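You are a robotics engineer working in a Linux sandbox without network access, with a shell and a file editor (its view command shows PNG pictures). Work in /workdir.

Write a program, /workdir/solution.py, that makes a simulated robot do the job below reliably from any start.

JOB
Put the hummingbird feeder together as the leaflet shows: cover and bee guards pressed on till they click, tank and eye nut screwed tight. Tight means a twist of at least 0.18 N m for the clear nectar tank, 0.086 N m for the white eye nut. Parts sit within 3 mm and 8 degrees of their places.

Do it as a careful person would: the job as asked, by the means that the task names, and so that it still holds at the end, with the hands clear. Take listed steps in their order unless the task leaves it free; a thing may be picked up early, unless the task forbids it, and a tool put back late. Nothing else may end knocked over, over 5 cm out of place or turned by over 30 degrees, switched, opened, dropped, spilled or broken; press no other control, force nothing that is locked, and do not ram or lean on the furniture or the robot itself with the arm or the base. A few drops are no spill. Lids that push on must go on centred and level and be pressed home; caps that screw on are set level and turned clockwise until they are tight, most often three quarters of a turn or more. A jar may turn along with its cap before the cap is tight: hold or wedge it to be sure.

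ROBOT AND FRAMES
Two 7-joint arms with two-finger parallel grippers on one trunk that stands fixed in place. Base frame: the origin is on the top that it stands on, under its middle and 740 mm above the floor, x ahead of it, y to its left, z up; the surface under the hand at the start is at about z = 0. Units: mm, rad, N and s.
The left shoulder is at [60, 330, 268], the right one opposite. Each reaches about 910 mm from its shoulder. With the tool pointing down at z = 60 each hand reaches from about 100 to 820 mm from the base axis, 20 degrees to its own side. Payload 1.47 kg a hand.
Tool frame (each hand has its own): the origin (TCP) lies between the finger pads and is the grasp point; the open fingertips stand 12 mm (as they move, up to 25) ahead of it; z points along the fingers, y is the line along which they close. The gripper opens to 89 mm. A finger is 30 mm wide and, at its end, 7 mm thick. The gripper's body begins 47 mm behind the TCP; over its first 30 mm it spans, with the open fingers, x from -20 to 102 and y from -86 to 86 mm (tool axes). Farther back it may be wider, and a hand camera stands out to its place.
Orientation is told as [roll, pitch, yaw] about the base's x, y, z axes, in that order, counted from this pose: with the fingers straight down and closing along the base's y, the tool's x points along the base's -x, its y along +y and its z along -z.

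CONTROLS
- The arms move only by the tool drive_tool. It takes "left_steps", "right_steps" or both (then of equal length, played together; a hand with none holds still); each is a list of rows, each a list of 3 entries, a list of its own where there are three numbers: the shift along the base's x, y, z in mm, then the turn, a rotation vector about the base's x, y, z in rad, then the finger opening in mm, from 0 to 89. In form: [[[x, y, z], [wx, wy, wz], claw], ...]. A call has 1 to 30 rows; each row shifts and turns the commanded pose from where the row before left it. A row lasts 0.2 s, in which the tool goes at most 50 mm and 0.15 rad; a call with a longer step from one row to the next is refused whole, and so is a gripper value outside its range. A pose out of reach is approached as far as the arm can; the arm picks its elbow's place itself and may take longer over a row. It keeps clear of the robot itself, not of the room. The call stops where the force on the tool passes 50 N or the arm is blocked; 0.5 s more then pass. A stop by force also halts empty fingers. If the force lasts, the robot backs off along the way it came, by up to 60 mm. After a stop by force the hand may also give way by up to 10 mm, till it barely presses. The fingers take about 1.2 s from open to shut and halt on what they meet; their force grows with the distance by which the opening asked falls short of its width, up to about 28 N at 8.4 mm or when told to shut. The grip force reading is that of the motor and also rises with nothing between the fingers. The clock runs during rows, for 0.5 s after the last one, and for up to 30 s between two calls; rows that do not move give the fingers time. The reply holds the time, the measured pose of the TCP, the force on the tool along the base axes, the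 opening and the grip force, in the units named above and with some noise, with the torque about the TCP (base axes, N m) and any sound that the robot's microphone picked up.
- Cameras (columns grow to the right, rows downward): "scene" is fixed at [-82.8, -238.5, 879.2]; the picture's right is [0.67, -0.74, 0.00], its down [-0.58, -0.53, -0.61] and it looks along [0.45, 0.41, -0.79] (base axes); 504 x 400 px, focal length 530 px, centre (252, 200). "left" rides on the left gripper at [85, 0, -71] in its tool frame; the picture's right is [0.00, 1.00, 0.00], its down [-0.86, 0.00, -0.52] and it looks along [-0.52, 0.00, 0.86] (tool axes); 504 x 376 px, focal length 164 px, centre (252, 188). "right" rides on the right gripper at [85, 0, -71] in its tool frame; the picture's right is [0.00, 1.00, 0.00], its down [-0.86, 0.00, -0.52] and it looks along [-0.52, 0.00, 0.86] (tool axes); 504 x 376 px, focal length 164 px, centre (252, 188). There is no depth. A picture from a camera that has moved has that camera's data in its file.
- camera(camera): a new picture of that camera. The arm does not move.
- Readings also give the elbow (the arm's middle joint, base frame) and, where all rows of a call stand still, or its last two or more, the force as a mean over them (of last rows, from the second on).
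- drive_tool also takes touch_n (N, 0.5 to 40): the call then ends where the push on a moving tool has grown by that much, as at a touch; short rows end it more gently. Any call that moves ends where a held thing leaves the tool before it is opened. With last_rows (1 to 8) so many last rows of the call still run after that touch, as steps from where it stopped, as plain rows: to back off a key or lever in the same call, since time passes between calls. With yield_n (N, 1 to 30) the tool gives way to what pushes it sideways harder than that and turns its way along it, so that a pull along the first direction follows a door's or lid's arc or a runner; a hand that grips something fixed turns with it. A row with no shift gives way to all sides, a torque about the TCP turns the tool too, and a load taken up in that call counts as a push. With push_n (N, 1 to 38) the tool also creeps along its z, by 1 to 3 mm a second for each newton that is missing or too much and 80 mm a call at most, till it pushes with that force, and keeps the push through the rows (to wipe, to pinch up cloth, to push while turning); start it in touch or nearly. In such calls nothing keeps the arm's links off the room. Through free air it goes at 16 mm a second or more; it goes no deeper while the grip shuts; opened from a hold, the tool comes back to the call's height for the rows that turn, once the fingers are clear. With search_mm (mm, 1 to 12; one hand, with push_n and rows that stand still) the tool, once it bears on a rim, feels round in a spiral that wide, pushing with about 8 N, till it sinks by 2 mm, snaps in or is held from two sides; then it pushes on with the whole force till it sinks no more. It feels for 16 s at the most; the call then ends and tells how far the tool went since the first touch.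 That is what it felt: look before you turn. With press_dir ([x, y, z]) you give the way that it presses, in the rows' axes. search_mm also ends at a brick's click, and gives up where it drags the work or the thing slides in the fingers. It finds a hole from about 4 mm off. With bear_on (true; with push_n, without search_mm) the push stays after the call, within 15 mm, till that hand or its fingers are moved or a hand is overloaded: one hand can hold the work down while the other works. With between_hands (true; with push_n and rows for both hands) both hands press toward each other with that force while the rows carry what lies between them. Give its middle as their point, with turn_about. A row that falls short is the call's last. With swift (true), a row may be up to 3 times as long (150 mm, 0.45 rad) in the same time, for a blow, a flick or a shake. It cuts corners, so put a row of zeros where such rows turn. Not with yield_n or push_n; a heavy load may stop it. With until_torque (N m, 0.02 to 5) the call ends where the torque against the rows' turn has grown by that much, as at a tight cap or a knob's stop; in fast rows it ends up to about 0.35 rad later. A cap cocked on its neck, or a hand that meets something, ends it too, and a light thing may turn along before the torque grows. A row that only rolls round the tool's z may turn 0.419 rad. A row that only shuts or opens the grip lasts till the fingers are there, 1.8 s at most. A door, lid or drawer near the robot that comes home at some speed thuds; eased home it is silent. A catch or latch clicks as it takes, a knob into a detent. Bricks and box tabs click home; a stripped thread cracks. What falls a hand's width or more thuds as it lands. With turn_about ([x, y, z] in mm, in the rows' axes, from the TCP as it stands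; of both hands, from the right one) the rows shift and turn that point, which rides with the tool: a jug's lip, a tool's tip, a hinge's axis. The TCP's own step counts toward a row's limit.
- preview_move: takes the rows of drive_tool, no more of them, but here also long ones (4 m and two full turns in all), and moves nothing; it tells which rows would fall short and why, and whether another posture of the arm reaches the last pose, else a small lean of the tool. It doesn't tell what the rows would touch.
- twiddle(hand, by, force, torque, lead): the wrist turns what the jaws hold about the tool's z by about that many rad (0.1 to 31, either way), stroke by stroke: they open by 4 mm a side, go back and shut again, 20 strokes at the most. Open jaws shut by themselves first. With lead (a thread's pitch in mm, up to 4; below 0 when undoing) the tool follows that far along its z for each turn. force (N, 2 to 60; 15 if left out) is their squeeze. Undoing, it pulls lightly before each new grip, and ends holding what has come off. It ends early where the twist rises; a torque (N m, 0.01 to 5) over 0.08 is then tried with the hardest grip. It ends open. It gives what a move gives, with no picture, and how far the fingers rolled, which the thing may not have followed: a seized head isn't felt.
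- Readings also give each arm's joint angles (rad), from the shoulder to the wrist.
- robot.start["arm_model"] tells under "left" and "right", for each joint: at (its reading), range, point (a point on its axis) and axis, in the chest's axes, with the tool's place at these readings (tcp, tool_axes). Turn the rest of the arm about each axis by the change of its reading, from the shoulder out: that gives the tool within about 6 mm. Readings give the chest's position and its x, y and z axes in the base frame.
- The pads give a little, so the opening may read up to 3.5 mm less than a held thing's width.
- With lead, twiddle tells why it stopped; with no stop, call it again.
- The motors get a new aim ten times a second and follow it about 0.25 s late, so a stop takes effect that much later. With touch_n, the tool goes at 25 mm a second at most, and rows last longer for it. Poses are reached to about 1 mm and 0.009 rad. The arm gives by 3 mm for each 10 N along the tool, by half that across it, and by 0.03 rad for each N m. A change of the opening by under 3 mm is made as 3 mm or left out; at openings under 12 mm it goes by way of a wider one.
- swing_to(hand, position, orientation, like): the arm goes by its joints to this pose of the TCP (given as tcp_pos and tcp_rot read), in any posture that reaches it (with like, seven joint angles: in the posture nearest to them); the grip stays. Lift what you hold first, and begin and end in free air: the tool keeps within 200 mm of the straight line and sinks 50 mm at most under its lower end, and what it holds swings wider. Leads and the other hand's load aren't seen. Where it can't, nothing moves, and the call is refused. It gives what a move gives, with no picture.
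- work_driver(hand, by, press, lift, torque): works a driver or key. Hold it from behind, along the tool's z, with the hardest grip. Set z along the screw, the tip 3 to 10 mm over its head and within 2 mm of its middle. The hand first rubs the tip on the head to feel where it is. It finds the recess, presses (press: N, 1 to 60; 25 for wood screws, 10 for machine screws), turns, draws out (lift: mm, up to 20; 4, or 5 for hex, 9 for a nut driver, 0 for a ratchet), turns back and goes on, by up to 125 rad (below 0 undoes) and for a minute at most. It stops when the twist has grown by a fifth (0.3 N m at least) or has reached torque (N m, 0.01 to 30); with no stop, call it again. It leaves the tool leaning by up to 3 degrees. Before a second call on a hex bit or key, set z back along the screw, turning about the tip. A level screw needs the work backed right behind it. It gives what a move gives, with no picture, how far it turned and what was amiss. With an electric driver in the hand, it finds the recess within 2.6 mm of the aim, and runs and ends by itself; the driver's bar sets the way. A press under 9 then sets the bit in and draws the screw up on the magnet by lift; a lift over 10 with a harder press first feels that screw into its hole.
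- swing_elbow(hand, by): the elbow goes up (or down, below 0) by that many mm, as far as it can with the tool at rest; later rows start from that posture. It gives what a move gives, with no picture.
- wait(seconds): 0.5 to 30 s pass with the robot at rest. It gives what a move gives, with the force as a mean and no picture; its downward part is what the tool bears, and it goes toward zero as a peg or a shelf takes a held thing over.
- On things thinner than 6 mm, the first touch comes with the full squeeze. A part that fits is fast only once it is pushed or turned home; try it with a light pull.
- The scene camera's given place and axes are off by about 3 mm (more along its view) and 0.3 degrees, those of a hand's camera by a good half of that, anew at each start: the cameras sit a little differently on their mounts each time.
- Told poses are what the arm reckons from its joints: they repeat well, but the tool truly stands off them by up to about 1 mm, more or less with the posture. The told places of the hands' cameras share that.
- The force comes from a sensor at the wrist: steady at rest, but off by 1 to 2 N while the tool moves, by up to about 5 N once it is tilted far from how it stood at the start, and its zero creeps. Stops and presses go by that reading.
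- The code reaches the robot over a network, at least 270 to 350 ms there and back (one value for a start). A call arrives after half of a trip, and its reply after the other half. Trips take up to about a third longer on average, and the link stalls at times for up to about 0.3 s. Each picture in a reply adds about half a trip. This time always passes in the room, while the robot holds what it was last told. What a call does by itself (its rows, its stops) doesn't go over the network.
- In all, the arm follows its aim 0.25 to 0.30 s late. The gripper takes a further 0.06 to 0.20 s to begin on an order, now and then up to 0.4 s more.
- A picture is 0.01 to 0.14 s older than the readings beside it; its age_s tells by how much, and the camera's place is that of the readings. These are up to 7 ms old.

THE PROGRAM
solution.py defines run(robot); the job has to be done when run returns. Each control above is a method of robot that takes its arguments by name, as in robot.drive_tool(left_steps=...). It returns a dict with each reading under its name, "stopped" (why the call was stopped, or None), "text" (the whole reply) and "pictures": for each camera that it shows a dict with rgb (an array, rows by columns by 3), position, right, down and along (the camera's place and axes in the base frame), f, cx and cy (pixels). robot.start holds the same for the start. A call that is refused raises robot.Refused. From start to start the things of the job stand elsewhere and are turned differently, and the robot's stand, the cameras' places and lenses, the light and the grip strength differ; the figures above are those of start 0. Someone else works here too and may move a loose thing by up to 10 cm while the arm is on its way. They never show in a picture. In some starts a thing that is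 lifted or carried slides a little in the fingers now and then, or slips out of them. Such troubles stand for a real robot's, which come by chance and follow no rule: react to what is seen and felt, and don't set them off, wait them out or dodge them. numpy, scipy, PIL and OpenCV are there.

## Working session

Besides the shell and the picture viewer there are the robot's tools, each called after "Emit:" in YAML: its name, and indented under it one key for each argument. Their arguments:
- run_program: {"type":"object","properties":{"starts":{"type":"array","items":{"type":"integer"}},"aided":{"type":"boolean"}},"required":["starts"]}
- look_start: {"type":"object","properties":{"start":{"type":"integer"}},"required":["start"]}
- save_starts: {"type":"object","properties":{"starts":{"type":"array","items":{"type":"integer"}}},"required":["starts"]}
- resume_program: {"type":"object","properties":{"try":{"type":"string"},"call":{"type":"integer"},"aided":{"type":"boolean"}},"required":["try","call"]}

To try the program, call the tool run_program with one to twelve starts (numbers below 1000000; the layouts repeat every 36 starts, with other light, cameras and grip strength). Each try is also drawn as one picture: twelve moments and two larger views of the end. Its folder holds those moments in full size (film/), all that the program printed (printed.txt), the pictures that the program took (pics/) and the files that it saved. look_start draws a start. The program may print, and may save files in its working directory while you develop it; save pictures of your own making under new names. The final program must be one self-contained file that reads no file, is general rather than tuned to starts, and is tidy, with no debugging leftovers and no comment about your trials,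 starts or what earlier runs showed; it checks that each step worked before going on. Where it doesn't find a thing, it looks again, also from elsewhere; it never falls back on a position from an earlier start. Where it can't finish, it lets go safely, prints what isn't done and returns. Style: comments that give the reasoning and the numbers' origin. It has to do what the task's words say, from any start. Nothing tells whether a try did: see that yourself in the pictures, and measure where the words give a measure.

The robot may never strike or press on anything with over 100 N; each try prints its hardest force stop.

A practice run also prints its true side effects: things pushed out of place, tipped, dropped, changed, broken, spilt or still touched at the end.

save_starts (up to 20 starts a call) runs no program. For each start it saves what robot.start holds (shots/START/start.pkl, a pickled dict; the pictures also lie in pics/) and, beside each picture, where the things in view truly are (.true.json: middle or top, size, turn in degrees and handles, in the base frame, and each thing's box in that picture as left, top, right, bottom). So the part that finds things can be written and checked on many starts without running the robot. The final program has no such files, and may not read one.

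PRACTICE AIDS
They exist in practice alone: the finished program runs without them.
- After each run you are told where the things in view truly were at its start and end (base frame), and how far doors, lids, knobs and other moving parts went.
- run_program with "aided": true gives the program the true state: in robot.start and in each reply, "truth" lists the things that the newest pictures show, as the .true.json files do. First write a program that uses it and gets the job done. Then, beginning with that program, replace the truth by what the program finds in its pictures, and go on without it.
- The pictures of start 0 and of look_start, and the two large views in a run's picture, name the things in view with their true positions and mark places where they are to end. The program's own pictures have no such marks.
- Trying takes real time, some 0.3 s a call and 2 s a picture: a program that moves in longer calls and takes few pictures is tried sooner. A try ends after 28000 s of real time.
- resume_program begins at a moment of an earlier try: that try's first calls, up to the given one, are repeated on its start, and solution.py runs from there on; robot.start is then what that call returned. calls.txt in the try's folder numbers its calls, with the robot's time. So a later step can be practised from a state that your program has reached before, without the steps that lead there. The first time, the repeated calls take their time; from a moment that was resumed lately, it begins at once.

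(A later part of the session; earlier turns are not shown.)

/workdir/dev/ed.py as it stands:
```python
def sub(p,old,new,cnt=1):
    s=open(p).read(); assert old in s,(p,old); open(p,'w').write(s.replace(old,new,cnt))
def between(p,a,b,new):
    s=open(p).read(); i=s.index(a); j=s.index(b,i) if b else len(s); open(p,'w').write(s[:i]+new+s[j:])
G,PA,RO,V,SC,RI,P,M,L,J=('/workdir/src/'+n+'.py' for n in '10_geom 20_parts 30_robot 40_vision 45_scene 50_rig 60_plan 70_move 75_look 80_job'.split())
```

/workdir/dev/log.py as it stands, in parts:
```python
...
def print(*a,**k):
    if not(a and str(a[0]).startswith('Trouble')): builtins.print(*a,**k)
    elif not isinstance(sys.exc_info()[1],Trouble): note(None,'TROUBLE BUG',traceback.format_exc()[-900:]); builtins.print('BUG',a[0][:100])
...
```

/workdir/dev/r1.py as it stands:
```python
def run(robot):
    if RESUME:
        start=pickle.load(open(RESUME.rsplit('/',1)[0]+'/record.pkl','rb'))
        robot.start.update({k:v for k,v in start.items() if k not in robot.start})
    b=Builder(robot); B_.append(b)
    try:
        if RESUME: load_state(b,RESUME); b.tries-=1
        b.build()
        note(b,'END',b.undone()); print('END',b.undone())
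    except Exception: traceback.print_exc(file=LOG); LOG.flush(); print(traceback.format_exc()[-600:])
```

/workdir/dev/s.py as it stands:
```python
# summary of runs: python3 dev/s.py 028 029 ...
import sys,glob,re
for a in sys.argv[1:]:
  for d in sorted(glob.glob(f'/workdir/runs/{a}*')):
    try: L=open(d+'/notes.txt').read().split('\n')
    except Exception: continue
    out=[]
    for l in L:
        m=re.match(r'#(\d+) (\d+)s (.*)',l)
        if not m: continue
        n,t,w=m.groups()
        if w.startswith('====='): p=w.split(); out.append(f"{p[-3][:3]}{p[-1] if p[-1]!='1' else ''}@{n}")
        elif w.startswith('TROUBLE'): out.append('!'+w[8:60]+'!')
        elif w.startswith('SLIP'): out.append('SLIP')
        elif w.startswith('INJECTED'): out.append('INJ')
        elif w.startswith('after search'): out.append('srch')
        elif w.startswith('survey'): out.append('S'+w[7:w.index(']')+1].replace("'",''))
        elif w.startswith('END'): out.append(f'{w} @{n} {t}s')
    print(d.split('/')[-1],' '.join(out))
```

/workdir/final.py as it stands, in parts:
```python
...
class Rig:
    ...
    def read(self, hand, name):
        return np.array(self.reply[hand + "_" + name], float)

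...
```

```bash
cd /workdir && sed -n 2550,3002p solution.py
```

```text
            rig.fingers(hand, open_for(plan.width))
            rig.drive(hand, [before])
            raise Trouble(f"the grip on the {kind.name} failed")
        # The pads centre the part and square it up; what is left of the hand's error stays.
        off = (inv(plan.pick) @ rig.tool(hand))[:3, 3]
        self.load = Load(hand, kind, plan.G @ pose(off * (1, 0, 1)), plan.width, thing.X)
        for gone in self.scene.loose(kind) if kind.count == 1 else [thing]:
            self.scene.things.remove(gone)      # a second one of its kind was a mistake
        self.move(hand, [plan.lifted], mm=11)

    def let_go(self):
        """Opens the fingers a little and draws them back; gives the part as it was left."""
        rig, load, self.load = self.rig, self.load, None
        thing = Thing(load.kind, rig.tool(load.hand) @ inv(load.G))
        thing.moved = True
        self.scene.things.append(thing)
        rig.fingers(load.hand, open_for(load.width))
        back = backed(rig.tool(load.hand), self.stand_off(load.kind, load.G, load.width))
        rig.drive(load.hand, [back], mm=15)
        return thing

    def lower(self, T, below, force):
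        """Sinks till it bears with that force, at most so far below pose T; False if it doesn't."""
        rig, hand = self.rig, self.load.hand
        at = rig.tool(hand)
        end = shifted(at, (T[2, 3] - below - at[2, 3]) * EZ)
        stopped = rig.drive(hand, [end], mm=1.5, touch_n=force)
        if stopped and "force on the tool changed" not in stopped:
            raise Trouble(f"setting the {self.load.kind.name} down was stopped ({stopped})")
        return bool(stopped)

    def bring_over(self, T, height):
        """Takes the load to that height over pose T. It may hang lower than is known, so the
        last 25 mm are felt; False if it bears on something there."""
        rig, hand, above = self.rig, self.load.hand, shifted(T, height * EZ)
        self.travel(hand, shifted(above, 25 * EZ))
        if rig.drive(hand, [above], mm=2, touch_n=4):
            self.load.slid = True
            return False
        rig.settle_at(hand, above)
        return True

    def rest_for(self, goals, like):
        """The best pose for the load at one of the goals; of equals, the one most like a pose."""
        load = self.load
        planner = Planner(self.room(load.hand), load.hand, load.kind, 0.0)
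        rests = [planner.best_rest(goal, load.G, load.width, like=like) + (goal,) for goal in goals]
        return min(rests, key=lambda r: r[0], default=(np.inf, None, None))[1:]

    def free_rest(self):
        """Where the load can be left: lying as well as this grip allows, or else where it lay."""
        load, kind = self.load, self.load.kind
        places = self.spots(kind, load.hand, 8)
        lies = sorted(kind.lies,
                      key=lambda d: Spot(kind, d, (0, 0)).lean(load.G) - (d is kind.lies[0]))
        back = [Seat(kind, load.origin, LIFT, twins=False)]
        for goals in [[Spot(kind, d, xy) for xy in places] for d in lies] + [back]:
            rest, goal = self.rest_for(goals, None)
            if rest is not None:
                return rest, goal
        raise Trouble(f"there is no place for the {kind.name}")

    def put_down(self, plan=None):
        """Sets the load down, once a look has shown that the place is still free."""
        load, kind = self.load, self.load.kind
        for again in range(3):
            rest, goal = self.free_rest() if again or plan is None else (plan.rest, plan.goal)
            near, T = apply(rest, kind.middle), rest @ load.G
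            pictures = self.look(load.hand, near * (1, 1, 0), 20, T[2, 3] + 60, T)
            self.scene.update(pictures, near, 150)
            rest, goal = self.rest_for([goal], rest)
            if rest is not None and (isinstance(goal, Seat)
                                     or self.room(load.hand).gap(rest, kind.box) > 5):
                drop = apply(rest, kind.hull)[:, 2].min()
                if self.bring_over(rest @ load.G, goal.entry + 15 * load.astray):
                    self.lower(rest @ load.G, 0 if drop > 0.2 else 5, 3)
                return self.let_go()
        raise Trouble(f"the {kind.name} could not be set down")

    # ---- Fitting ---------------------------------------------------------------------

    def measure_base(self, hand, like, height):
        """Looks at the feeder from that TCP height, and follows it if it has been moved."""
        for _ in range(3):
            base = self.base()
            mark = self.landmark() or base
            near = mark.middle
            pictures = self.look(hand, near, mark.kind.radius, height - near[2], like,
                                 self.feeder_parts() + [base])
            if self.feeder is None:
                self.scene.update(pictures, near, 200, base)
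                found = bool(self.scene.loose(BASIN))
            else:
                found = self.measure_feeder(pictures)
                if found:
                    self.scene.update(pictures, self.feeder.middle, 170)
            if found and norm((self.base().middle - near)[:2]) < 25:
                return pictures
        raise Trouble("the feeder is not to be found")

    def fit_on(self, step, plan):
        """Takes the load to its seat and makes it fast; where it won't go in, puts it down."""
        rig, load, hand, rest = self.rig, self.load, plan.hand, plan.rest
        for _ in range(3):
            before, T = self.cover_pose(), rest @ load.G
            self.measure_base(hand, T, T[2, 3] + step.entry + 35)
            rest, _ = self.rest_for(self.seats(step), self.cover_pose() @ inv(before) @ rest)
            # A part that is to be screwed has to sit squarely on the tool's axis.
            if rest is None or (self.tries < 6 and (load.astray or (load.slid and step.torque))):
                break
            T = rest @ load.G
            if self.bring_over(T, step.entry + 6):
                rig.sounds.clear()
                load.weight = rig.read(hand, "contact_force")[2]
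                if (self.slide_in(step, T) or self.caught()) and self.make_fast(step, rest):
                    return
            self.rise(hand, max(T[2, 3] + step.entry, rig.tool(hand)[2, 3]) + 10)
            if load.slid:
                break
        self.put_down()

    def make_fast(self, step, rest):
        """Screws or presses the load home, lets go and checks it; False: not on its thread."""
        hand, name = self.load.hand, step.kind.name
        if step.torque and not self.screw(step, rest @ self.load.G):
            return False
        self.press(hand, step.press)
        if step.kind is COVER and self.clicked():
            self.draw_from_leaflet()
        thing = self.let_go()
        # A pop while screwing is the cover's; a push down the feeder's axis clicks it on again.
        for _ in range(3):
            if ((step.kind is GUARD and not self.clicked())
                    or (step.torque and self.last_heard() == "pop")):
                self.press_on_top(hand, thing)
        if step.press and not self.clicked():
            raise Trouble(f"the {name} did not click")
        if self.last_heard() == "pop":
            self.doubts.append(f"something came unclicked when the {name} was fitted")
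        self.check_seat(hand, step, thing, inv(self.cover_pose()) @ rest)
        return True

    def draw_from_leaflet(self):
        """The perches will reach out by 112 mm. So that they can't ride up the leaflet's slope
        when the feeder turns, the covered basin is slid out to 130 mm before its foot."""
        rig, load, leaflet = self.rig, self.load, self.scene.leaflet
        at = rig.tool(load.hand)
        short = 0 if leaflet is None else 130 + (inv(leaflet) @ at @ inv(load.G))[0, 3]
        if short > 5:
            T = shifted(at, -short * leaflet[:3, 0])
            if self.room(load.hand, self.base()).hand_gap(T, load.width) > 3:
                rig.drive(load.hand, [T], mm=3, touch_n=8)

    def slide_in(self, step, T):
        """Lowers the load into its seat, feeling for the hole if it bears on the rim."""
        rig, hand = self.rig, self.load.hand

        def is_in():
            return rig.tool(hand)[2, 3] - T[2, 3] <= step.proud or self.clicked()

        if not self.lower(T, 10, 7):
            return False
        if rig.tool(hand)[2, 3] > T[2, 3] + step.entry + 1.5:
            self.load.slid = True       # that is higher than any rim, so it is held otherwise
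            return False
        # On a chamfer a steady push is enough, and unlike the search it doesn't drag the feeder.
        for search in ({}, {"search_mm": 3}):
            if not is_in():
                rig.stand(hand, 5, push_n=9, press_dir=[0, 0, -1], **search)
        if not is_in():     # it may have found the hole and be jammed in it
            rig.drive(hand, [shifted(rig.tool(hand), 4 * EZ)])
            return self.lower(T, 10, 7) and is_in()
        return True

    def caught(self):
        """Pulls lightly: a load that has caught brings the feeder's weight (1.8 N and more) with
        it, and is then set down again."""
        rig, load = self.rig, self.load
        rig.play(load.hand, rig.slide(load.hand, 7 * EZ, 3) + rig.still(load.hand, 3))
        extra = load.weight - rig.read(load.hand, "contact_force")[2]
        if extra > 0.9:
            rig.play(load.hand, rig.slide(load.hand, -6 * EZ, 4))
        return extra > 0.9

    def last_heard(self):
        """A push fit snaps or clicks as it takes, and pops when it comes apart."""
        return (["nothing"] + re.findall("snap|click|pop", " ".join(self.rig.sounds)))[-1]

    def clicked(self):
        return self.last_heard() in ("snap", "click")

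    def hold_back(self, hand, start):
        """Under load the arm creeps outward and would drag the feeder; this shift undoes that.
        The arm gives by 0.15 mm for each newton across the tool."""
        off = start - self.rig.tool(hand)[:3, 3] + 0.15 * self.rig.read(hand, "contact_force")
        shift = np.clip(off, -2, 2) * (1, 1, 0)
        self.held_back = self.held_back + shift
        return shift

    def relieve(self, hand):
        """Takes the push off, and those shifts with it, or the hand would spring on letting go."""
        rig, shift, self.held_back = self.rig, -self.held_back, np.zeros(3)
        if rig.read(hand, "contact_force")[2] > 5:
            rig.play(hand, rig.slide(hand, shift, 6), push_n=3, press_dir=[0, 0, -1])

    def press(self, hand, most):
        """Pushes harder and harder till the click is heard. Past the 38 N that push_n goes to,
        each mm that the arm is told to sink adds 2.2 N."""
        rig, start = self.rig, self.rig.tool(hand)[:3, 3]
        for push in (15, 22, 28, 33, 38, 42, 45, 48):
            if self.clicked() or push > most:
                break
            back = self.hold_back(hand, start)
            if push <= 38:
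                rig.play(hand, rig.slide(hand, back, 5), push_n=push, press_dir=[0, 0, -1])
            else:
                sink = np.clip((push - rig.read(hand, "contact_force")[2]) / 2.2, 0, 2.5)
                rig.play(hand, rig.slide(hand, back - sink * EZ, 2) + rig.still(hand, 2))
        self.relieve(hand)

    def press_on_top(self, hand, thing):
        """The pads can't push as hard as the shut fingertips can."""
        rig, at = self.rig, self.rig.tool(hand)
        top = apply(thing.X, (0, 0, thing.kind.hull[:, 2].max()))
        T = turned(at, align(at[:3, 2], -EZ), at[:3, 3])
        T[:3, 3] = top + (tip_z(0) + 12) * EZ
        self.rise(hand, T[2, 3])
        rig.fingers(hand, 0)
        rig.drive(hand, [T])
        rig.settle_at(hand, T)
        if rig.drive(hand, [shifted(T, -20 * EZ)], mm=1.5, touch_n=5):      # else it isn't there
            self.press(hand, 48)
        rig.play(hand, rig.slide(hand, 20 * EZ, 3))

    def roll(self, hand):
        return self.rig.arms[hand].polar(self.rig.tool(hand), self.rig.joints(hand))[3]

    def turn(self, hand, angle, row, shift=np.zeros(3), **options):
        """Turns the tool clockwise in rows of that many rad; gives the reason if it was stopped."""
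        count = math.ceil(abs(angle) / row)
        rows = [[(shift / count).tolist(), [0, 0, -angle / count], 0]] * count
        return self.rig.play(hand, rows, **options)

    def screw(self, step, T):
        """Turns the load clockwise, stroke by stroke, till it is tight; T: the tool's pose then.
        False: it has not caught the thread, or was cocked and has been turned back."""
        rig, hand = self.rig, self.load.hand
        start, zeros = rig.tool(hand)[:3, 3], [rig.twist(hand)]
        length = 2 * PI * THREAD / step.pitch
        total, best = 0.0, 0.0
        for _ in range(30):
            if self.roll(hand) < -2.1 or not self.holds():
                if len(zeros) == 1 and not (self.holds() and self.caught()):
                    return False
                place = np.r_[start[:2], max(start[2] - total / length * THREAD, T[2, 3])]
                zeros.append(self.regrip(place))
            before, zero = self.roll(hand), np.mean(zeros[-4:])
            # With so light a push the feeder turns along before harm is done.
            stopped = self.turn(hand, before + 2.5, 0.2, push_n=7, until_torque=0.6 * step.torque)
            twist = rig.twist(hand) - zero
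            if stopped or twist > 0.6 * step.torque or total > 1.3 * length:
                best = max(best, self.tighten(hand, step.torque, zero))
            total += before - self.roll(hand)
            still_high = rig.tool(hand)[2, 3] > T[2, 3] + THREAD / 2
            if best > step.torque and len(zeros) == 1 and still_high:
                self.turn(hand, -total - 0.3, 0.1)
                return False
            if best > 1.5 * step.torque or total > 1.8 * length:
                break
        if best < 1.1 * step.torque:
            self.doubts.append(f"the {step.kind.name} is not tight ({best:.2f} N m)")
        return True

    def tighten(self, hand, torque, zero):
        """Short turns, up to 1.5 times the twist asked for; gives the most that was reached.
        The feeder is held by its friction on the table, 10 to 15 mm times the push. A hard push
        on its top can lever the cover off, so the push grows only when the twist doesn't."""
        rig, start = self.rig, self.rig.tool(hand)[:3, 3]
        best, push = 0.0, 90 * torque
        for count in range(24):
            if best > 1.5 * torque or self.roll(hand) < -2.6 or (count > 6 and best < 0.6 * torque):
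                break
            self.turn(hand, 0.06, 0.015, self.hold_back(hand, start), push_n=min(push, 36))
            twist = rig.twist(hand) - zero
            if 0.6 * torque < twist < best + 0.15 * torque:
                push += 12 * torque
            best = max(best, twist)
        self.relieve(hand)
        return best

    def regrip(self, place):
        """Lets go, winds the wrist back and grips again there; gives the torque sensor's zero."""
        rig, load, hand = self.rig, self.load, self.load.hand
        at, angle = rig.tool(hand), PI if load.kind.fold else 1.45 * PI
        at = turned(at, align(at[:3, 2], -EZ), at[:3, 3])
        again = pose(place, rot(angle * EZ) @ at[:3, :3])
        # The fingers have to clear the nut's eye, and the palm the tank's stem.
        rig.asked[hand] = open_for(max(load.width, 29))
        up = [shifted(turned(at, a * EZ, at[:3, 3]), 8 * EZ) for a in (0, angle / 2, angle)]
        rig.play(hand, rig.still(hand, 1) + rig.rows(hand, up[:1])
                 + rig.rows(hand, up[1:], rad=0.4, start=up[0])
                 + rig.rows(hand, [again], start=up[-1]))
        rig.settle_at(hand, again, 1.0)
        zero = rig.twist(hand)
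        rig.fingers(hand, 0)
        if not self.holds():
            self.lost = self.let_go().middle
            raise Trouble(f"the new grip on the {load.kind.name} failed")
        return zero

    def on_thread(self, step):
        """The part of a step that has been left standing on its thread, if any."""
        seat = self.cover_pose() @ step.seats[0]
        return next((t for t in self.scene.loose(step.kind) if step.torque and t.X[2, 2] > 0.98
                     and norm((t.X - seat)[:2, 3]) < 30 and abs((t.X - seat)[2, 3]) < 15), None)

    def go_on_screwing(self, step, thing):
        """Grips such a part where it stands, without lifting it."""
        hand = self.fitters()[0]
        self.measure_base(hand, None, apply(thing.X, thing.kind.hull)[:, 2].max() + 60)
        self.inspect(hand, thing)
        plan = self.on_thread(step) and self.plan(thing, lambda _: self.seats(step), [hand])
        if plan:
            plan.lifted = plan.pick
            self.take(thing, plan)
            self.rig.sounds.clear()
            self.load.weight = 0.0
            if not self.make_fast(step, plan.rest):
                self.put_down()

    def check_seat(self, hand, step, thing, place):
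        """Looks whether the part is in its seat; if not, it is looked for like a fallen one."""
        scene, kind = self.scene, step.kind
        if kind is COVER:
            scene.things.remove(self.base())
            thing.kind, thing.X, self.feeder = BOWL, upright(thing.X, COVER_SEAT), thing
        else:
            thing.seat, thing.X = place, self.feeder.X @ place
        top = max(apply(t.X, t.kind.hull)[:, 2].max() for t in self.feeder_parts())
        pictures = self.measure_base(hand, self.rig.tool(hand), top + 55)
        if kind is not COVER:
            others = [t for t in scene.things if t is not thing]
            spread = (2, 2, 4, 0.1, 0.1, 0.2)
            found = fit(kind, thing.X, pictures, spread, (4, 2, 1.5), others=others)[1]
            overlap = scene.overlap(thing, pictures, 2)
            if found < 0.5 and overlap < 0.3 and not (step.press or step.torque):
                scene.things.remove(thing)
                self.lost = thing.middle
                raise Trouble(f"the {kind.name} is not in its seat")
        self.tries, self.detours, self.barred = 0, 0, []
        self.check_perches(hand, pictures)

    def make_room(self, width, kinds=PARTS):
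        """Moves away the parts that are within that width of where the feeder will be. Before
        the cover is on, it is first given the turn that keeps the feeder clearest of all else."""
        for _ in range(6):
            base = self.base()
            things = [t for t in self.scene.things
                      if t is not base and t.seat is None and t.kind is not COVER]
            if self.feeder is None:
                def crowding(yaw):
                    X = pose(base.X[:3, 3], rot(EZ * yaw))
                    return sum((1 if t.kind in PARTS else 3) * max(25 - beside_feeder(t, X), 0) ** 2
                               for t in things)
                self.yaw = min(np.arange(0, 90, 5) * DEG, key=crowding)
            close = [t for t in things if t.kind in kinds and not t.moved
                     and beside_feeder(t, self.cover_pose()) < width]
            if not close:
                return
            plan = self.fetch(close[0].kind, None, close[0])
            if plan:
                self.put_down(plan)

    def advance(self, step):
        """One try at bringing one part of the step nearer to its seat."""
        if TANK in self.scene.missing():        # standing, it is tall enough to be in the arms' way
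            self.find(TANK)
        if self.on_thread(step):
            return self.go_on_screwing(step, self.on_thread(step))
        if self.detours == 3:       # something may be in the hand's way at the seat
            self.detours += 1
            self.make_room(35)
        elif step.kind in (COVER, PERCH) and self.tries < 3:
            self.make_room(10 if step.kind is COVER else 5)
        elif step.kind is TANK and self.tries < 3:
            self.make_room(50, [HAT])       # tightening may swing the perches over it
            self.make_room(75, [MOAT, NUT])     # the fitted hat will keep the hand that far off
        plan = self.fetch(step.kind, step)
        if plan and isinstance(plan.goal, Seat):
            self.fit_on(step, plan)
        elif plan:
            self.detours += 1
            self.put_down(plan)

    def recover(self):
        """After trouble: looks where a part has fallen, and frees the hands."""
        rig, load = self.rig, self.load
        if load is not None and not self.holds():
            self.load, self.lost = None, rig.tool(load.hand)[:3, 3]
        if self.lost is not None:
            near, self.lost = self.lost, None
            self.look_round(near)
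        if self.load is not None:
            self.put_down()

    def next_step(self):
        return next((step for step in STEPS if self.free_seats(step)), None)

    def prepare(self):
        self.find_leaflet()
        self.get_ready()
        self.survey()

    def go_on(self):
        if self.scene.table is None:
            self.prepare()
        self.recover()
        self.advance(self.next_step())

    def free_hands(self):
        """Sets down what is still held, right where it is if there is no better place."""
        rig = self.rig
        if self.load is not None:
            attempt(self.recover)
        if self.load is not None:
            at = rig.tool(self.load.hand)
            rig.drive(self.load.hand, [shifted(at, -at[2, 3] * EZ)], mm=5, touch_n=3)
            self.let_go()

    def build(self):
        """Gives up after 15 tries at one part, 100 in all (17 would do without a mishap or a
        detour), or when the arms have run into things thrice."""
        for _ in range(100):
            if self.next_step() and self.tries < 15 and self.bumps < 3:
                self.tries += 1
                attempt(self.go_on)
        attempt(self.free_hands)
        for hand in HANDS:
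            attempt(self.step_aside, hand)

    def undone(self):
        """What is still to be done, in words."""
        if self.feeder is None:
            return ["the cover is not on the basin, and nothing is fitted to it"]
        return self.doubts + [f"{len(self.free_seats(step))} x {step.kind.name} not fitted"
                              for step in STEPS if self.free_seats(step)]


def run(robot):
    builder = Builder(robot)
    builder.build()
    undone = builder.undone()
    print("Not done: " + "; ".join(undone) + "." if undone else "The feeder is put together.")
```

```bash
cd /workdir && grep -l crack runs/*/log.txt | head; ls runs/044_start54/pics/*.png | wc -l; cat dev/crop.py | head -40; grep -n "" runs/044_start54/calls.txt | awk '{print $2,$3,$4,$5}' | sed -n 1,5p; ls -d runs/*start18 runs/*start54
```

```text
163
exec(open('/workdir/dev/rec.py').read())
run=sys.argv[1]; c=np.array(eval(sys.argv[2]),float); R=float(sys.argv[3]); calls=list(map(int,sys.argv[4:]))
w,P=load(run,min(calls)-6,max(calls)); tiles=[]
for n in calls:
    n=max(k for k in P if k<=n); p=P[n]; uv=p.project(c); d=(c-p.eye)@p.axes[:,2]; s=170/(R/d*p.f)
    im=cv2.warpAffine(p.rgb,np.array([[s,0,170-s*uv[0]],[0,s,170-s*uv[1]]]),(340,340),flags=cv2.INTER_CUBIC); im=(np.clip(im/255,0,1)**.7*255).astype(np.uint8)[...,::-1].copy()
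    cv2.putText(im,str(n),(4,16),0,.55,(0,255,255),2); tiles.append(im)
while len(tiles)%4 and len(tiles)>4: tiles.append(0*im)
cv2.imwrite('v/a.png',np.concatenate([np.concatenate(tiles[i:i+4],1) for i in range(0,len(tiles),4)]))
2.2 s drive_tool 
4.7 s drive_tool 
5.7 s drive_tool 
7.5 s drive_tool 
7.9 s preview_move 
runs/017_start18
runs/033_start18
runs/044_start54
```

View /workdir/runs/044_start54/film.png

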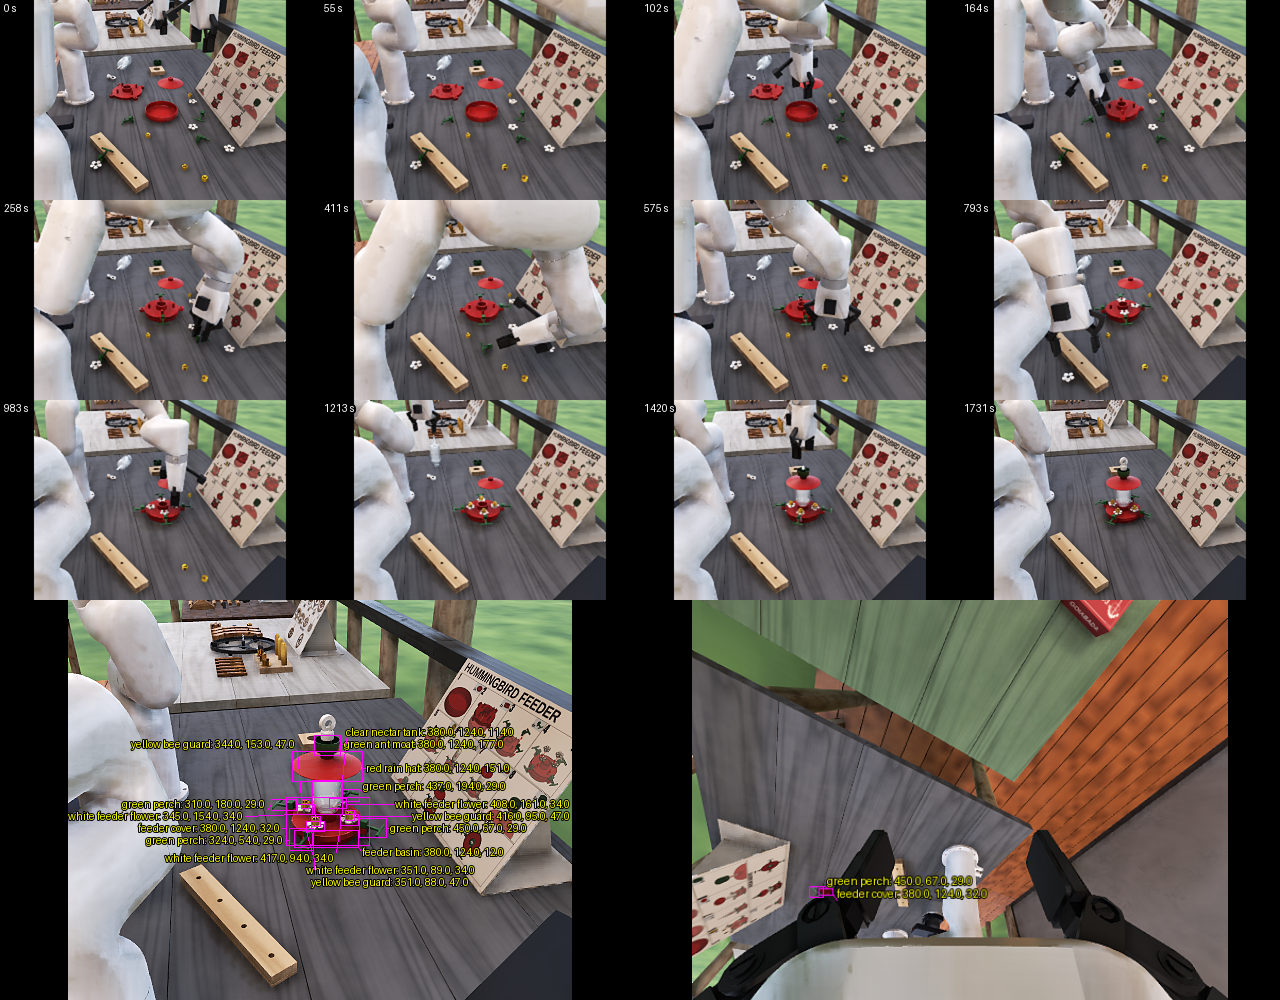

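```bash
cd /workdir && grep -n "best < 1.1" -B6 -A6 src/80_job.py; cat mk.sh; cat dev/final.py
```

```text
556-            still_high = rig.tool(hand)[2, 3] > T[2, 3] + THREAD / 2
557-            if best > step.torque and len(zeros) == 1 and still_high:
558-                self.turn(hand, -total - 0.3, 0.1)
559-                return False
560-            if best > 1.5 * step.torque or total > 1.8 * length:
561-                break
562:        if best < 1.1 * step.torque:
563-            self.doubts.append(f"the {step.kind.name} is not tight ({best:.2f} N m)")
564-        return True
565-
566-    def tighten(self, hand, torque, zero):
567-        """Short turns, up to 1.5 times the twist asked for; gives the most that was reached.
568-        The feeder is held by its friction on the table, 10 to 15 mm times the push. A hard push
#!/bin/sh
# ./mk.sh [runs/NNN_startS/state_CALL.pkl]   (dev build with logging)
cd /workdir && (cat src/[1-8]*.py dev/log.py; if [ -n "$1" ]; then echo "RESUME='/workdir/$1'"; else echo "RESUME=None"; fi; cat dev/r1.py) > solution.py && python3 -m py_compile solution.py
# python3 dev/final.py  -> /workdir/final.py (the tidy program, without the development hooks)
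import ast,glob,re
text=open('/workdir/src/00_head.txt').read()+''.join(open(p).read() for p in sorted(glob.glob('/workdir/src/[1-9]*.py')))
tree=ast.parse(text); lines=text.split('\n'); drop=set()
for node in ast.walk(tree):
    if isinstance(node,ast.Expr) and isinstance(node.value,ast.Call) and ast.unparse(node.value.func) in('self.note','self.log'):
        drop|=set(range(node.lineno-1,node.end_lineno))
    elif isinstance(node,ast.FunctionDef) and node.name=='note': drop|=set(range(node.lineno-1,node.end_lineno+1))
    elif isinstance(node,ast.Assign) and ast.unparse(node.targets[0]).endswith(('.marks','self.log')): drop|=set(range(node.lineno-1,node.end_lineno))
out='\n'.join(l for i,l in enumerate(lines) if i not in drop)
compile(out,'final','exec'); open('/workdir/final.py','w').write(out)
print(len(out.split('\n')),'lines;',sum(len(l)>100 for l in out.split('\n')),'too long;',re.findall(r'.*(?:note\(|\.marks|\.log\b).*',out))
```

```bash
cd /workdir && python3 - <<'EOF'
exec(open('dev/ed.py').read())
sub(J,"""        if best < 1.1 * step.torque:
""","""        print(f"The {step.kind.name} is screwed on with {best:.2f} N m.")
        if best < 1.1 * step.torque:
""")
EOF
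./mk.sh
```

```text
(no output)
```

Emit:
run_program:
  starts: [54,59,60,61,62,63]

```text
start 54: the program ran to its end; ended at 3051 s after 1700 calls; force stops 0; side effects: none; picture: runs/045_start54/film.png
truly, at the start (base frame, mm): feeder basin middle [374.0, 131.0, 12.0], turned 3.0 degrees; green perch middle [243.0, 102.0, 8.0], turned 160.0 degrees; white feeder flower middle [518.0, 184.0, 6.0], turned 125.0 degrees; green perch middle [513.0, 68.0, 8.0], turned -132.0 degrees; white feeder flower middle [459.0, 12.0, 6.0], turned -171.0 degrees; green perch middle [153.0, -82.0, 20.0], turned 10.0 degrees; white feeder flower middle [534.0, -122.0, 6.0], turned 66.0 degrees; green perch middle [466.0, -57.0, 8.0], turned 29.0 degrees; white feeder flower middle [127.0, -105.0, 6.0], turned 122.0 degrees; red rain hat middle [477.0, 385.0, 15.0], turned -94.0 degrees; green ant moat middle [468.0, 639.0, 11.0], turned 146.0 degrees; feeder cover middle [265.0, 333.0, 16.0], turned -159.0 degrees; yellow bee guard middle [526.0, 241.0, 8.0], turned -109.0 degrees; yellow bee guard middle [415.0, -219.0, 8.0], turned 168.0 degrees; yellow bee guard middle [375.0, -167.0, 8.0], turned -169.0 degrees; yellow bee guard middle [299.0, 2.0, 8.0], turned -180.0 degrees
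truly, at the end (base frame, mm): feeder basin middle [378.0, 126.0, 12.0], turned -44.0 degrees; green perch middle [454.0, 175.0, 29.0], turned 33.0 degrees; white feeder flower middle [402.0, 87.0, 34.0], turned -130.0 degrees; green perch middle [302.0, 78.0, 29.0], turned -147.0 degrees; white feeder flower middle [352.0, 166.0, 34.0], turned 123.0 degrees; green perch middle [329.0, 202.0, 29.0], turned 123.0 degrees; white feeder flower middle [416.0, 152.0, 34.0], turned 104.0 degrees; green perch middle [426.0, 50.0, 29.0], turned -57.0 degrees; white feeder flower middle [338.0, 102.0, 34.0], turned 143.0 degrees; red rain hat middle [378.0, 126.0, 151.0], turned -152.0 degrees; green ant moat middle [378.0, 126.0, 177.0], turned 56.0 degrees; feeder cover middle [378.0, 126.0, 32.0], turned 123.0 degrees; yellow bee guard middle [353.0, 165.0, 47.0], turned 127.0 degrees; yellow bee guard middle [416.0, 151.0, 47.0], turned 88.0 degrees; yellow bee guard middle [339.0, 101.0, 47.0], turned 117.0 degrees; yellow bee guard middle [402.0, 88.0, 47.0], turned 157.0 degrees
The tank is screwed on with 0.28 N m.
The eye nut is screwed on with 0.15 N m.
END []

start 59: the program ran to its end; ended at 1629 s after 891 calls; force stops 0; side effects: none; picture: runs/045_start59/film.png
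truly, at the start (base frame, mm): feeder basin middle [373.0, -108.0, 12.0], turned 84.0 degrees; green perch middle [437.0, 58.0, 8.0], turned 88.0 degrees; white feeder flower middle [525.0, 109.0, 6.0], turned 108.0 degrees; green perch middle [370.0, -255.0, 8.0], turned -149.0 degrees; white feeder flower middle [207.0, 81.0, 6.0], turned 8.0 degrees; green perch middle [197.0, -306.0, 8.0], turned -44.0 degrees; white feeder flower middle [393.0, -311.0, 6.0], turned 88.0 degrees; green perch middle [153.0, -15.0, 8.0], turned 116.0 degrees; white feeder flower middle [298.0, -401.0, 6.0], turned 11.0 degrees; red rain hat middle [451.0, 263.0, 15.0], turned -99.0 degrees; green ant moat middle [108.0, 448.0, 11.0], turned -164.0 degrees; feeder cover middle [275.0, 230.0, 16.0], turned -90.0 degrees; yellow bee guard middle [473.0, -142.0, 8.0], turned 90.0 degrees; yellow bee guard middle [516.0, -294.0, 8.0], turned 141.0 degrees; yellow bee guard middle [109.0, -201.0, 8.0], turned -74.0 degrees; yellow bee guard middle [313.0, -274.0, 8.0], turned 170.0 degrees
truly, at the end (base frame, mm): feeder basin middle [380.0, -116.0, 12.0], turned 49.0 degrees; green perch middle [357.0, -29.0, 29.0], turned 105.0 degrees; white feeder flower middle [392.0, -160.0, 34.0], turned -7.0 degrees; green perch middle [402.0, -203.0, 29.0], turned -75.0 degrees; white feeder flower middle [425.0, -105.0, 34.0], turned -57.0 degrees; green perch middle [292.0, -139.0, 29.0], turned -165.0 degrees; white feeder flower middle [336.0, -126.0, 34.0], turned 51.0 degrees; green perch middle [467.0, -93.0, 29.0], turned 15.0 degrees; red rain hat middle [380.0, -116.0, 151.0], turned -160.0 degrees; green ant moat middle [380.0, -116.0, 177.0], turned 84.0 degrees; feeder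 cover middle [380.0, -116.0, 32.0], turned -165.0 degrees; clear nectar tank middle [380.0, -116.0, 114.0], turned -130.0 degrees; white eye nut middle [380.0, -116.0, 209.0], turned -16.0 degrees
The tank is screwed on with 0.28 N m.
The eye nut is screwed on with 0.16 N m.
END []

start 60: the program ran to its end; ended at 1567 s after 904 calls; force stops 0; side effects: none; picture: runs/045_start60/film.png
truly, at the start (base frame, mm): feeder basin middle [344.0, 88.0, 12.0], turned 91.0 degrees; green perch middle [456.0, 91.0, 8.0], turned -166.0 degrees; white feeder flower middle [314.0, -23.0, 6.0], turned 90.0 degrees; green perch middle [388.0, -147.0, 8.0], turned 151.0 degrees; white feeder flower middle [209.0, 78.0, 6.0], turned 95.0 degrees; green perch middle [250.0, -439.0, 8.0], turned -112.0 degrees; white feeder flower middle [592.0, -288.0, 6.0], turned 69.0 degrees; green perch middle [407.0, -440.0, 8.0], turned 15.0 degrees; white feeder flower middle [341.0, -324.0, 6.0], turned 41.0 degrees; red rain hat middle [497.0, 289.0, 15.0], turned -69.0 degrees; green ant moat middle [347.0, 420.0, 11.0], turned -155.0 degrees; feeder cover middle [236.0, 274.0, 16.0], turned -94.0 degrees; yellow bee guard middle [488.0, -207.0, 8.0], turned -6.0 degrees; yellow bee guard middle [193.0, -135.0, 8.0], turned 33.0 degrees; yellow bee guard middle [425.0, -67.0, 8.0], turned 107.0 degrees; yellow bee guard middle [515.0, -313.0, 8.0], turned -167.0 degrees
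truly, at the end (base frame, mm): green perch middle [259.0, 98.0, 29.0], turned 176.0 degrees; green perch middle [439.0, 85.0, 29.0], turned -4.0 degrees; white feeder flower middle [304.0, 95.0, 34.0], turned 33.0 degrees; green perch middle [343.0, 2.0, 29.0], turned -94.0 degrees; green perch middle [355.0, 182.0, 29.0], turned 86.0 degrees; white feeder flower middle [347.0, 47.0, 34.0], turned 51.0 degrees; red rain hat middle [349.0, 92.0, 151.0], turned -134.0 degrees; green ant moat middle [348.0, 92.0, 177.0], turned 90.0 degrees; feeder cover middle [349.0, 92.0, 32.0], turned -94.0 degrees; yellow bee guard middle [303.0, 95.0, 47.0], turned 8.0 degrees; white eye nut middle [349.0, 92.0, 209.0], turned 61.0 degrees
The tank is screwed on with 0.28 N m.
The eye nut is screwed on with 0.16 N m.
END []

start 61: the program ran to its end; ended at 1732 s after 972 calls; force stops 0; side effects: none; picture: runs/045_start61/film.png
truly, at the start (base frame, mm): feeder basin middle [377.0, -97.0, 12.0], turned 21.0 degrees; green perch middle [381.0, -234.0, 8.0], turned -1.0 degrees; white feeder flower middle [181.0, -340.0, 6.0], turned -41.0 degrees; green perch middle [519.0, -18.0, 8.0], turned 9.0 degrees; white feeder flower middle [261.0, 7.0, 6.0], turned 74.0 degrees; green perch middle [198.0, -469.0, 8.0], turned 108.0 degrees; white feeder flower middle [195.0, -95.0, 6.0], turned -96.0 degrees; green perch middle [263.0, -450.0, 8.0], turned 160.0 degrees; white feeder flower middle [407.0, -343.0, 6.0], turned 68.0 degrees; red rain hat middle [487.0, 240.0, 15.0], turned -2.0 degrees; green ant moat middle [227.0, 361.0, 11.0], turned -84.0 degrees; feeder cover middle [304.0, 186.0, 16.0], turned -89.0 degrees; yellow bee guard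 middle [536.0, -134.0, 8.0], turned -148.0 degrees; yellow bee guard middle [560.0, -343.0, 8.0], turned -51.0 degrees; yellow bee guard middle [116.0, -208.0, 8.0], turned -74.0 degrees; yellow bee guard middle [481.0, -263.0, 8.0], turned -140.0 degrees
truly, at the end (base frame, mm): green perch middle [458.0, -70.0, 29.0], turned 17.0 degrees; white feeder flower middle [358.0, -53.0, 34.0], turned -111.0 degrees; green perch middle [285.0, -122.0, 29.0], turned -163.0 degrees; white feeder flower middle [329.0, -110.0, 34.0], turned -18.0 degrees; green perch middle [398.0, -182.0, 29.0], turned -73.0 degrees; white feeder flower middle [415.0, -83.0, 34.0], turned -128.0 degrees; green perch middle [345.0, -10.0, 29.0], turned 107.0 degrees; red rain hat middle [372.0, -96.0, 151.0], turned -59.0 degrees; green ant moat middle [372.0, -96.0, 177.0], turned -167.0 degrees; feeder cover middle [371.0, -96.0, 32.0], turned -163.0 degrees; clear nectar tank middle [371.0, -96.0, 114.0], turned 141.0 degrees; white eye nut middle [371.0, -96.0, 209.0], turned -4.0 degrees
The tank is screwed on with 0.30 N m.
The eye nut is screwed on with 0.13 N m.
END []

start 62: the program ran to its end; ended at 1753 s after 946 calls; force stops 0; side effects: none; picture: runs/045_start62/film.png
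truly, at the start (base frame, mm): feeder basin middle [459.0, -57.0, 12.0], turned -92.0 degrees; green perch middle [179.0, -365.0, 8.0], turned 43.0 degrees; white feeder flower middle [322.0, -19.0, 6.0], turned 7.0 degrees; green perch middle [509.0, -286.0, 8.0], turned -55.0 degrees; white feeder flower middle [313.0, -104.0, 6.0], turned 173.0 degrees; green perch middle [476.0, -191.0, 8.0], turned 102.0 degrees; white feeder flower middle [570.0, -410.0, 6.0], turned -156.0 degrees; green perch middle [373.0, -416.0, 8.0], turned 118.0 degrees; white feeder flower middle [361.0, -335.0, 6.0], turned -170.0 degrees; red rain hat middle [375.0, 176.0, 15.0], turned -117.0 degrees; green ant moat middle [520.0, 241.0, 11.0], turned 43.0 degrees; feeder cover middle [158.0, 125.0, 16.0], turned -174.0 degrees; yellow bee guard middle [356.0, -186.0, 8.0], turned 66.0 degrees; yellow bee guard middle [329.0, -490.0, 8.0], turned -112.0 degrees; yellow bee guard middle [143.0, -116.0, 8.0], turned 122.0 degrees; yellow bee guard middle [190.0, -280.0, 8.0], turned 67.0 degrees
truly, at the end (base frame, mm): feeder basin middle [454.0, -60.0, 12.0], turned 174.0 degrees; green perch middle [497.0, 19.0, 29.0], turned 61.0 degrees; white feeder flower middle [430.0, -100.0, 34.0], turned 168.0 degrees; green perch middle [410.0, -139.0, 29.0], turned -119.0 degrees; white feeder flower middle [414.0, -37.0, 34.0], turned 78.0 degrees; green perch middle [532.0, -104.0, 29.0], turned -29.0 degrees; green perch middle [375.0, -16.0, 29.0], turned 151.0 degrees; white feeder flower middle [493.0, -83.0, 34.0], turned -172.0 degrees; red rain hat middle [453.0, -60.0, 151.0], turned 169.0 degrees; green ant moat middle [453.0, -60.0, 177.0], turned -46.0 degrees; feeder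 cover middle [454.0, -60.0, 32.0], turned 61.0 degrees; yellow bee guard middle [432.0, -100.0, 47.0], turned 66.0 degrees; yellow bee guard middle [413.0, -38.0, 47.0], turned 74.0 degrees; clear nectar tank middle [454.0, -60.0, 114.0], turned 157.0 degrees; white eye nut middle [454.0, -60.0, 209.0], turned 122.0 degrees
The tank is screwed on with 0.28 N m.
The eye nut is screwed on with 0.13 N m.
END []

start 63: the program ran to its end; ended at 89 s after 32 calls; force stops 0; side effects: none; picture: runs/045_start63/film.png
truly, at the start (base frame, mm): feeder basin middle [176.0, 35.0, 12.0], turned 110.0 degrees; green perch middle [348.0, -434.0, 8.0], turned -93.0 degrees; white feeder flower middle [336.0, -154.0, 6.0], turned -31.0 degrees; green perch middle [360.0, -84.0, 8.0], turned -134.0 degrees; white feeder flower middle [369.0, -302.0, 6.0], turned -115.0 degrees; green perch middle [204.0, -157.0, 13.0], turned 79.0 degrees; white feeder flower middle [479.0, -426.0, 6.0], turned -164.0 degrees; green perch middle [452.0, -66.0, 8.0], turned 64.0 degrees; white feeder flower middle [117.0, -211.0, 6.0], turned 97.0 degrees; red rain hat middle [484.0, 260.0, 15.0], turned -92.0 degrees; green ant moat middle [148.0, 489.0, 11.0], turned 16.0 degrees; feeder cover middle [303.0, 249.0, 16.0], turned 177.0 degrees; yellow bee guard middle [392.0, 46.0, 8.0], turned 92.0 degrees; yellow bee guard middle [393.0, -19.0, 8.0], turned -24.0 degrees; yellow bee guard middle [320.0, 105.0, 8.0], turned -67.0 degrees; yellow bee guard middle [482.0, -15.0, 8.0], turned -25.0 degrees
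truly, at the end (base frame, mm): feeder basin middle [176.0, 35.0, 12.0], turned 110.0 degrees; green perch middle [348.0, -434.0, 8.0], turned -93.0 degrees; white feeder flower middle [336.0, -154.0, 6.0], turned -31.0 degrees; green perch middle [360.0, -84.0, 8.0], turned -134.0 degrees; white feeder flower middle [369.0, -302.0, 6.0], turned -115.0 degrees; green perch middle [204.0, -157.0, 13.0], turned 79.0 degrees; white feeder flower middle [479.0, -426.0, 6.0], turned -164.0 degrees; green perch middle [452.0, -66.0, 8.0], turned 64.0 degrees; white feeder flower middle [117.0, -211.0, 6.0], turned 97.0 degrees; red rain hat middle [484.0, 260.0, 15.0], turned -92.0 degrees; green ant moat middle [148.0, 489.0, 11.0], turned 16.0 degrees; feeder cover middle [303.0, 249.0, 16.0], turned 177.0 degrees; yellow bee guard middle [392.0, 46.0, 8.0], turned 92.0 degrees; yellow bee guard middle [393.0, -19.0, 8.0], turned -24.0 degrees; yellow bee guard middle [320.0, 105.0, 8.0], turned -67.0 degrees; yellow bee guard middle [482.0, -15.0, 8.0], turned -25.0 degrees
BUG Trouble: invalid index to scalar variable..
BUG Trouble: invalid index to scalar variable..
BUG Trouble: invalid index to scalar variable..
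BUG Trouble: invalid index to scalar variable..
BUG Trouble: invalid index to scalar variable..
BUG Trouble: invalid index to scalar variable..
BUG Trouble: invalid index to scalar variable..
BUG Trouble: invalid index to scalar variable..
BUG Trouble: invalid index to scalar variable..
BUG Trouble: invalid index to scalar variable..
BUG Trouble: invalid index to scalar variable..
BUG Trouble: invalid index to scalar variable..
BUG Trouble: invalid index to scalar variable..
BUG Trouble: invalid index to scalar variable..
BUG Trouble: invalid index to scalar variable..
END ['the cover is not on the basin, and nothing is fitted to it']
```

```bash
cd /workdir; python3 dev/s.py 045; head -40 runs/045_start63/notes.txt | cut -c1-260
```

```text
045_start54 S[] cov@52 per@100 per@150 per@181 per@215 per2@258 per3@281 S[] !there is no way to take the perch! per4@332 per5@361 S[] S[] S[] S[] S[] S[] S[] S[] !the perch could not be taken! per6@722 S[] S[] per7@837 S[] per8@906 S[] per9@970 per10@1000 SLIP per11@1064 flo@1094 flo@1121 flo@1150 flo@1181 gua@1212 gua@1248 gua@1279 gua@1312 tan@1346 tan2@1382 hat@1462 moa@1498 nut@1528 nut2@1552 END [] @1700 2904s
045_start59 S[] cov@46 per@94 per@143 per@170 per@207 flo@238 flo@263 flo@301 flo@329 gua@359 gua@401 gua@446 gua@477 tan@519 !the tank has slipped out! tan2@540 SLIP tan3@567 SLIP tan4@599 hat@664 moa@697 nut@727 nut2@760 END [] @891 1898s
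045_start60 S[] cov@44 !the grip on the cover failed! cov2@76 per@120 per@150 per@178 per@209 flo@242 flo@272 flo@298 flo@331 gua@361 gua@395 gua@429 gua@480 tan@507 SLIP tan2@561 hat@629 moa@662 nut@693 SLIP nut2@726 nut3@751 END [] @904 1937s
045_start61 S[] cov@45 !the grip on the cover failed! cov2@77 per@117 per@148 per@182 per@220 per2@243 flo@281 flo@313 flo@343 flo@375 flo2@398 gua@426 gua@470 gua@504 gua@572 tan@607 tan2@636 SLIP tan3@665 SLIP tan4@693 hat@754 moa@791 nut@818 nut2@844 END [] @972 2024s
045_start62 S[] cov@46 per@104 per@157 per@192 per@225 flo@263 flo@296 flo@323 flo@354 gua@389 gua@424 gua@484 gua@535 tan@571 tan2@642 hat@702 moa@740 nut@773 nut2@797 END [] @946 1912s
045_start63 !BUG Traceback (most recent call last):! !BUG Traceback (most recent call last):! !BUG Traceback (most recent call last):! !BUG Traceback (most recent call last):! !BUG Traceback (most recent call last):! !BUG Traceback (most recent call last):! !BUG Traceback (most recent call last):! !BUG Traceback (most recent call last):! !BUG Traceback (most recent call last):! !BUG Traceback (most recent call last):! !BUG Traceback (most recent call last):! !BUG Traceback (most recent call last):! !BUG Traceback (most recent call last):! !BUG Traceback (most recent call last):! !BUG Traceback (most recent call last):! END ['the cover is not on the basin, and nothing is fitted to it'] @32 109s
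#4 9s TROUBLE BUG Traceback (most recent call last):
  File "solution.py", line 2312, in attempt
    work(*arguments)
    ~~~~^^^^^^^^^^^^
  File "solution.py", line 2974, in go_on
    self.prepare()
    ~~~~~~~~~~~~^^
  File "solution.py", line 2970, in prepare
    self.survey()
    ~~~~~~~~~~~^^
  File "solution.py", line 3049, in g
    r=f(self,*a,**k); after(self,r,*a); return r
  File "solution.py", line 2091, in survey
    scene.chart_table(pictures)
    ~~~~~~~~~~~~~~~~~^^^^^^^^^^
  File "solution.py", line 1073, in chart_table
    share = np.bincount(rows, grey[band], 301) / (np.bincount(rows, None, 301) + 1)
                              ~~~~^^^^^^
IndexError: invalid index to scalar variable.

#6 16s TROUBLE BUG Traceback (most recent call last):
  File "solution.py", line 2312, in attempt
    work(*arguments)
    ~~~~^^^^^^^^^^^^
  File "solution.py", line 2974, in go_on
    self.prepare()
    ~~~~~~~~~~~~^^
  File "solution.py", line 2970, in prepare
    self.survey()
    ~~~~~~~~~~~^^
  File "solution.py", line 3049, in g
    r=f(self,*a,**k); after(self,r,*a); return r
  File "solution.py", line 2091, in survey
    scene.chart_table(pictures)
    ~~~~~~~~~~~~~~~~~^^^^^^^^^^
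  File "solution.py", line 1073, in chart_table
    share = np.bincount(rows, grey[band], 301) / (np.bincount(rows, None, 301) + 1)
                              ~~~~^^^^^^
IndexError: invalid index to scalar variable.
```

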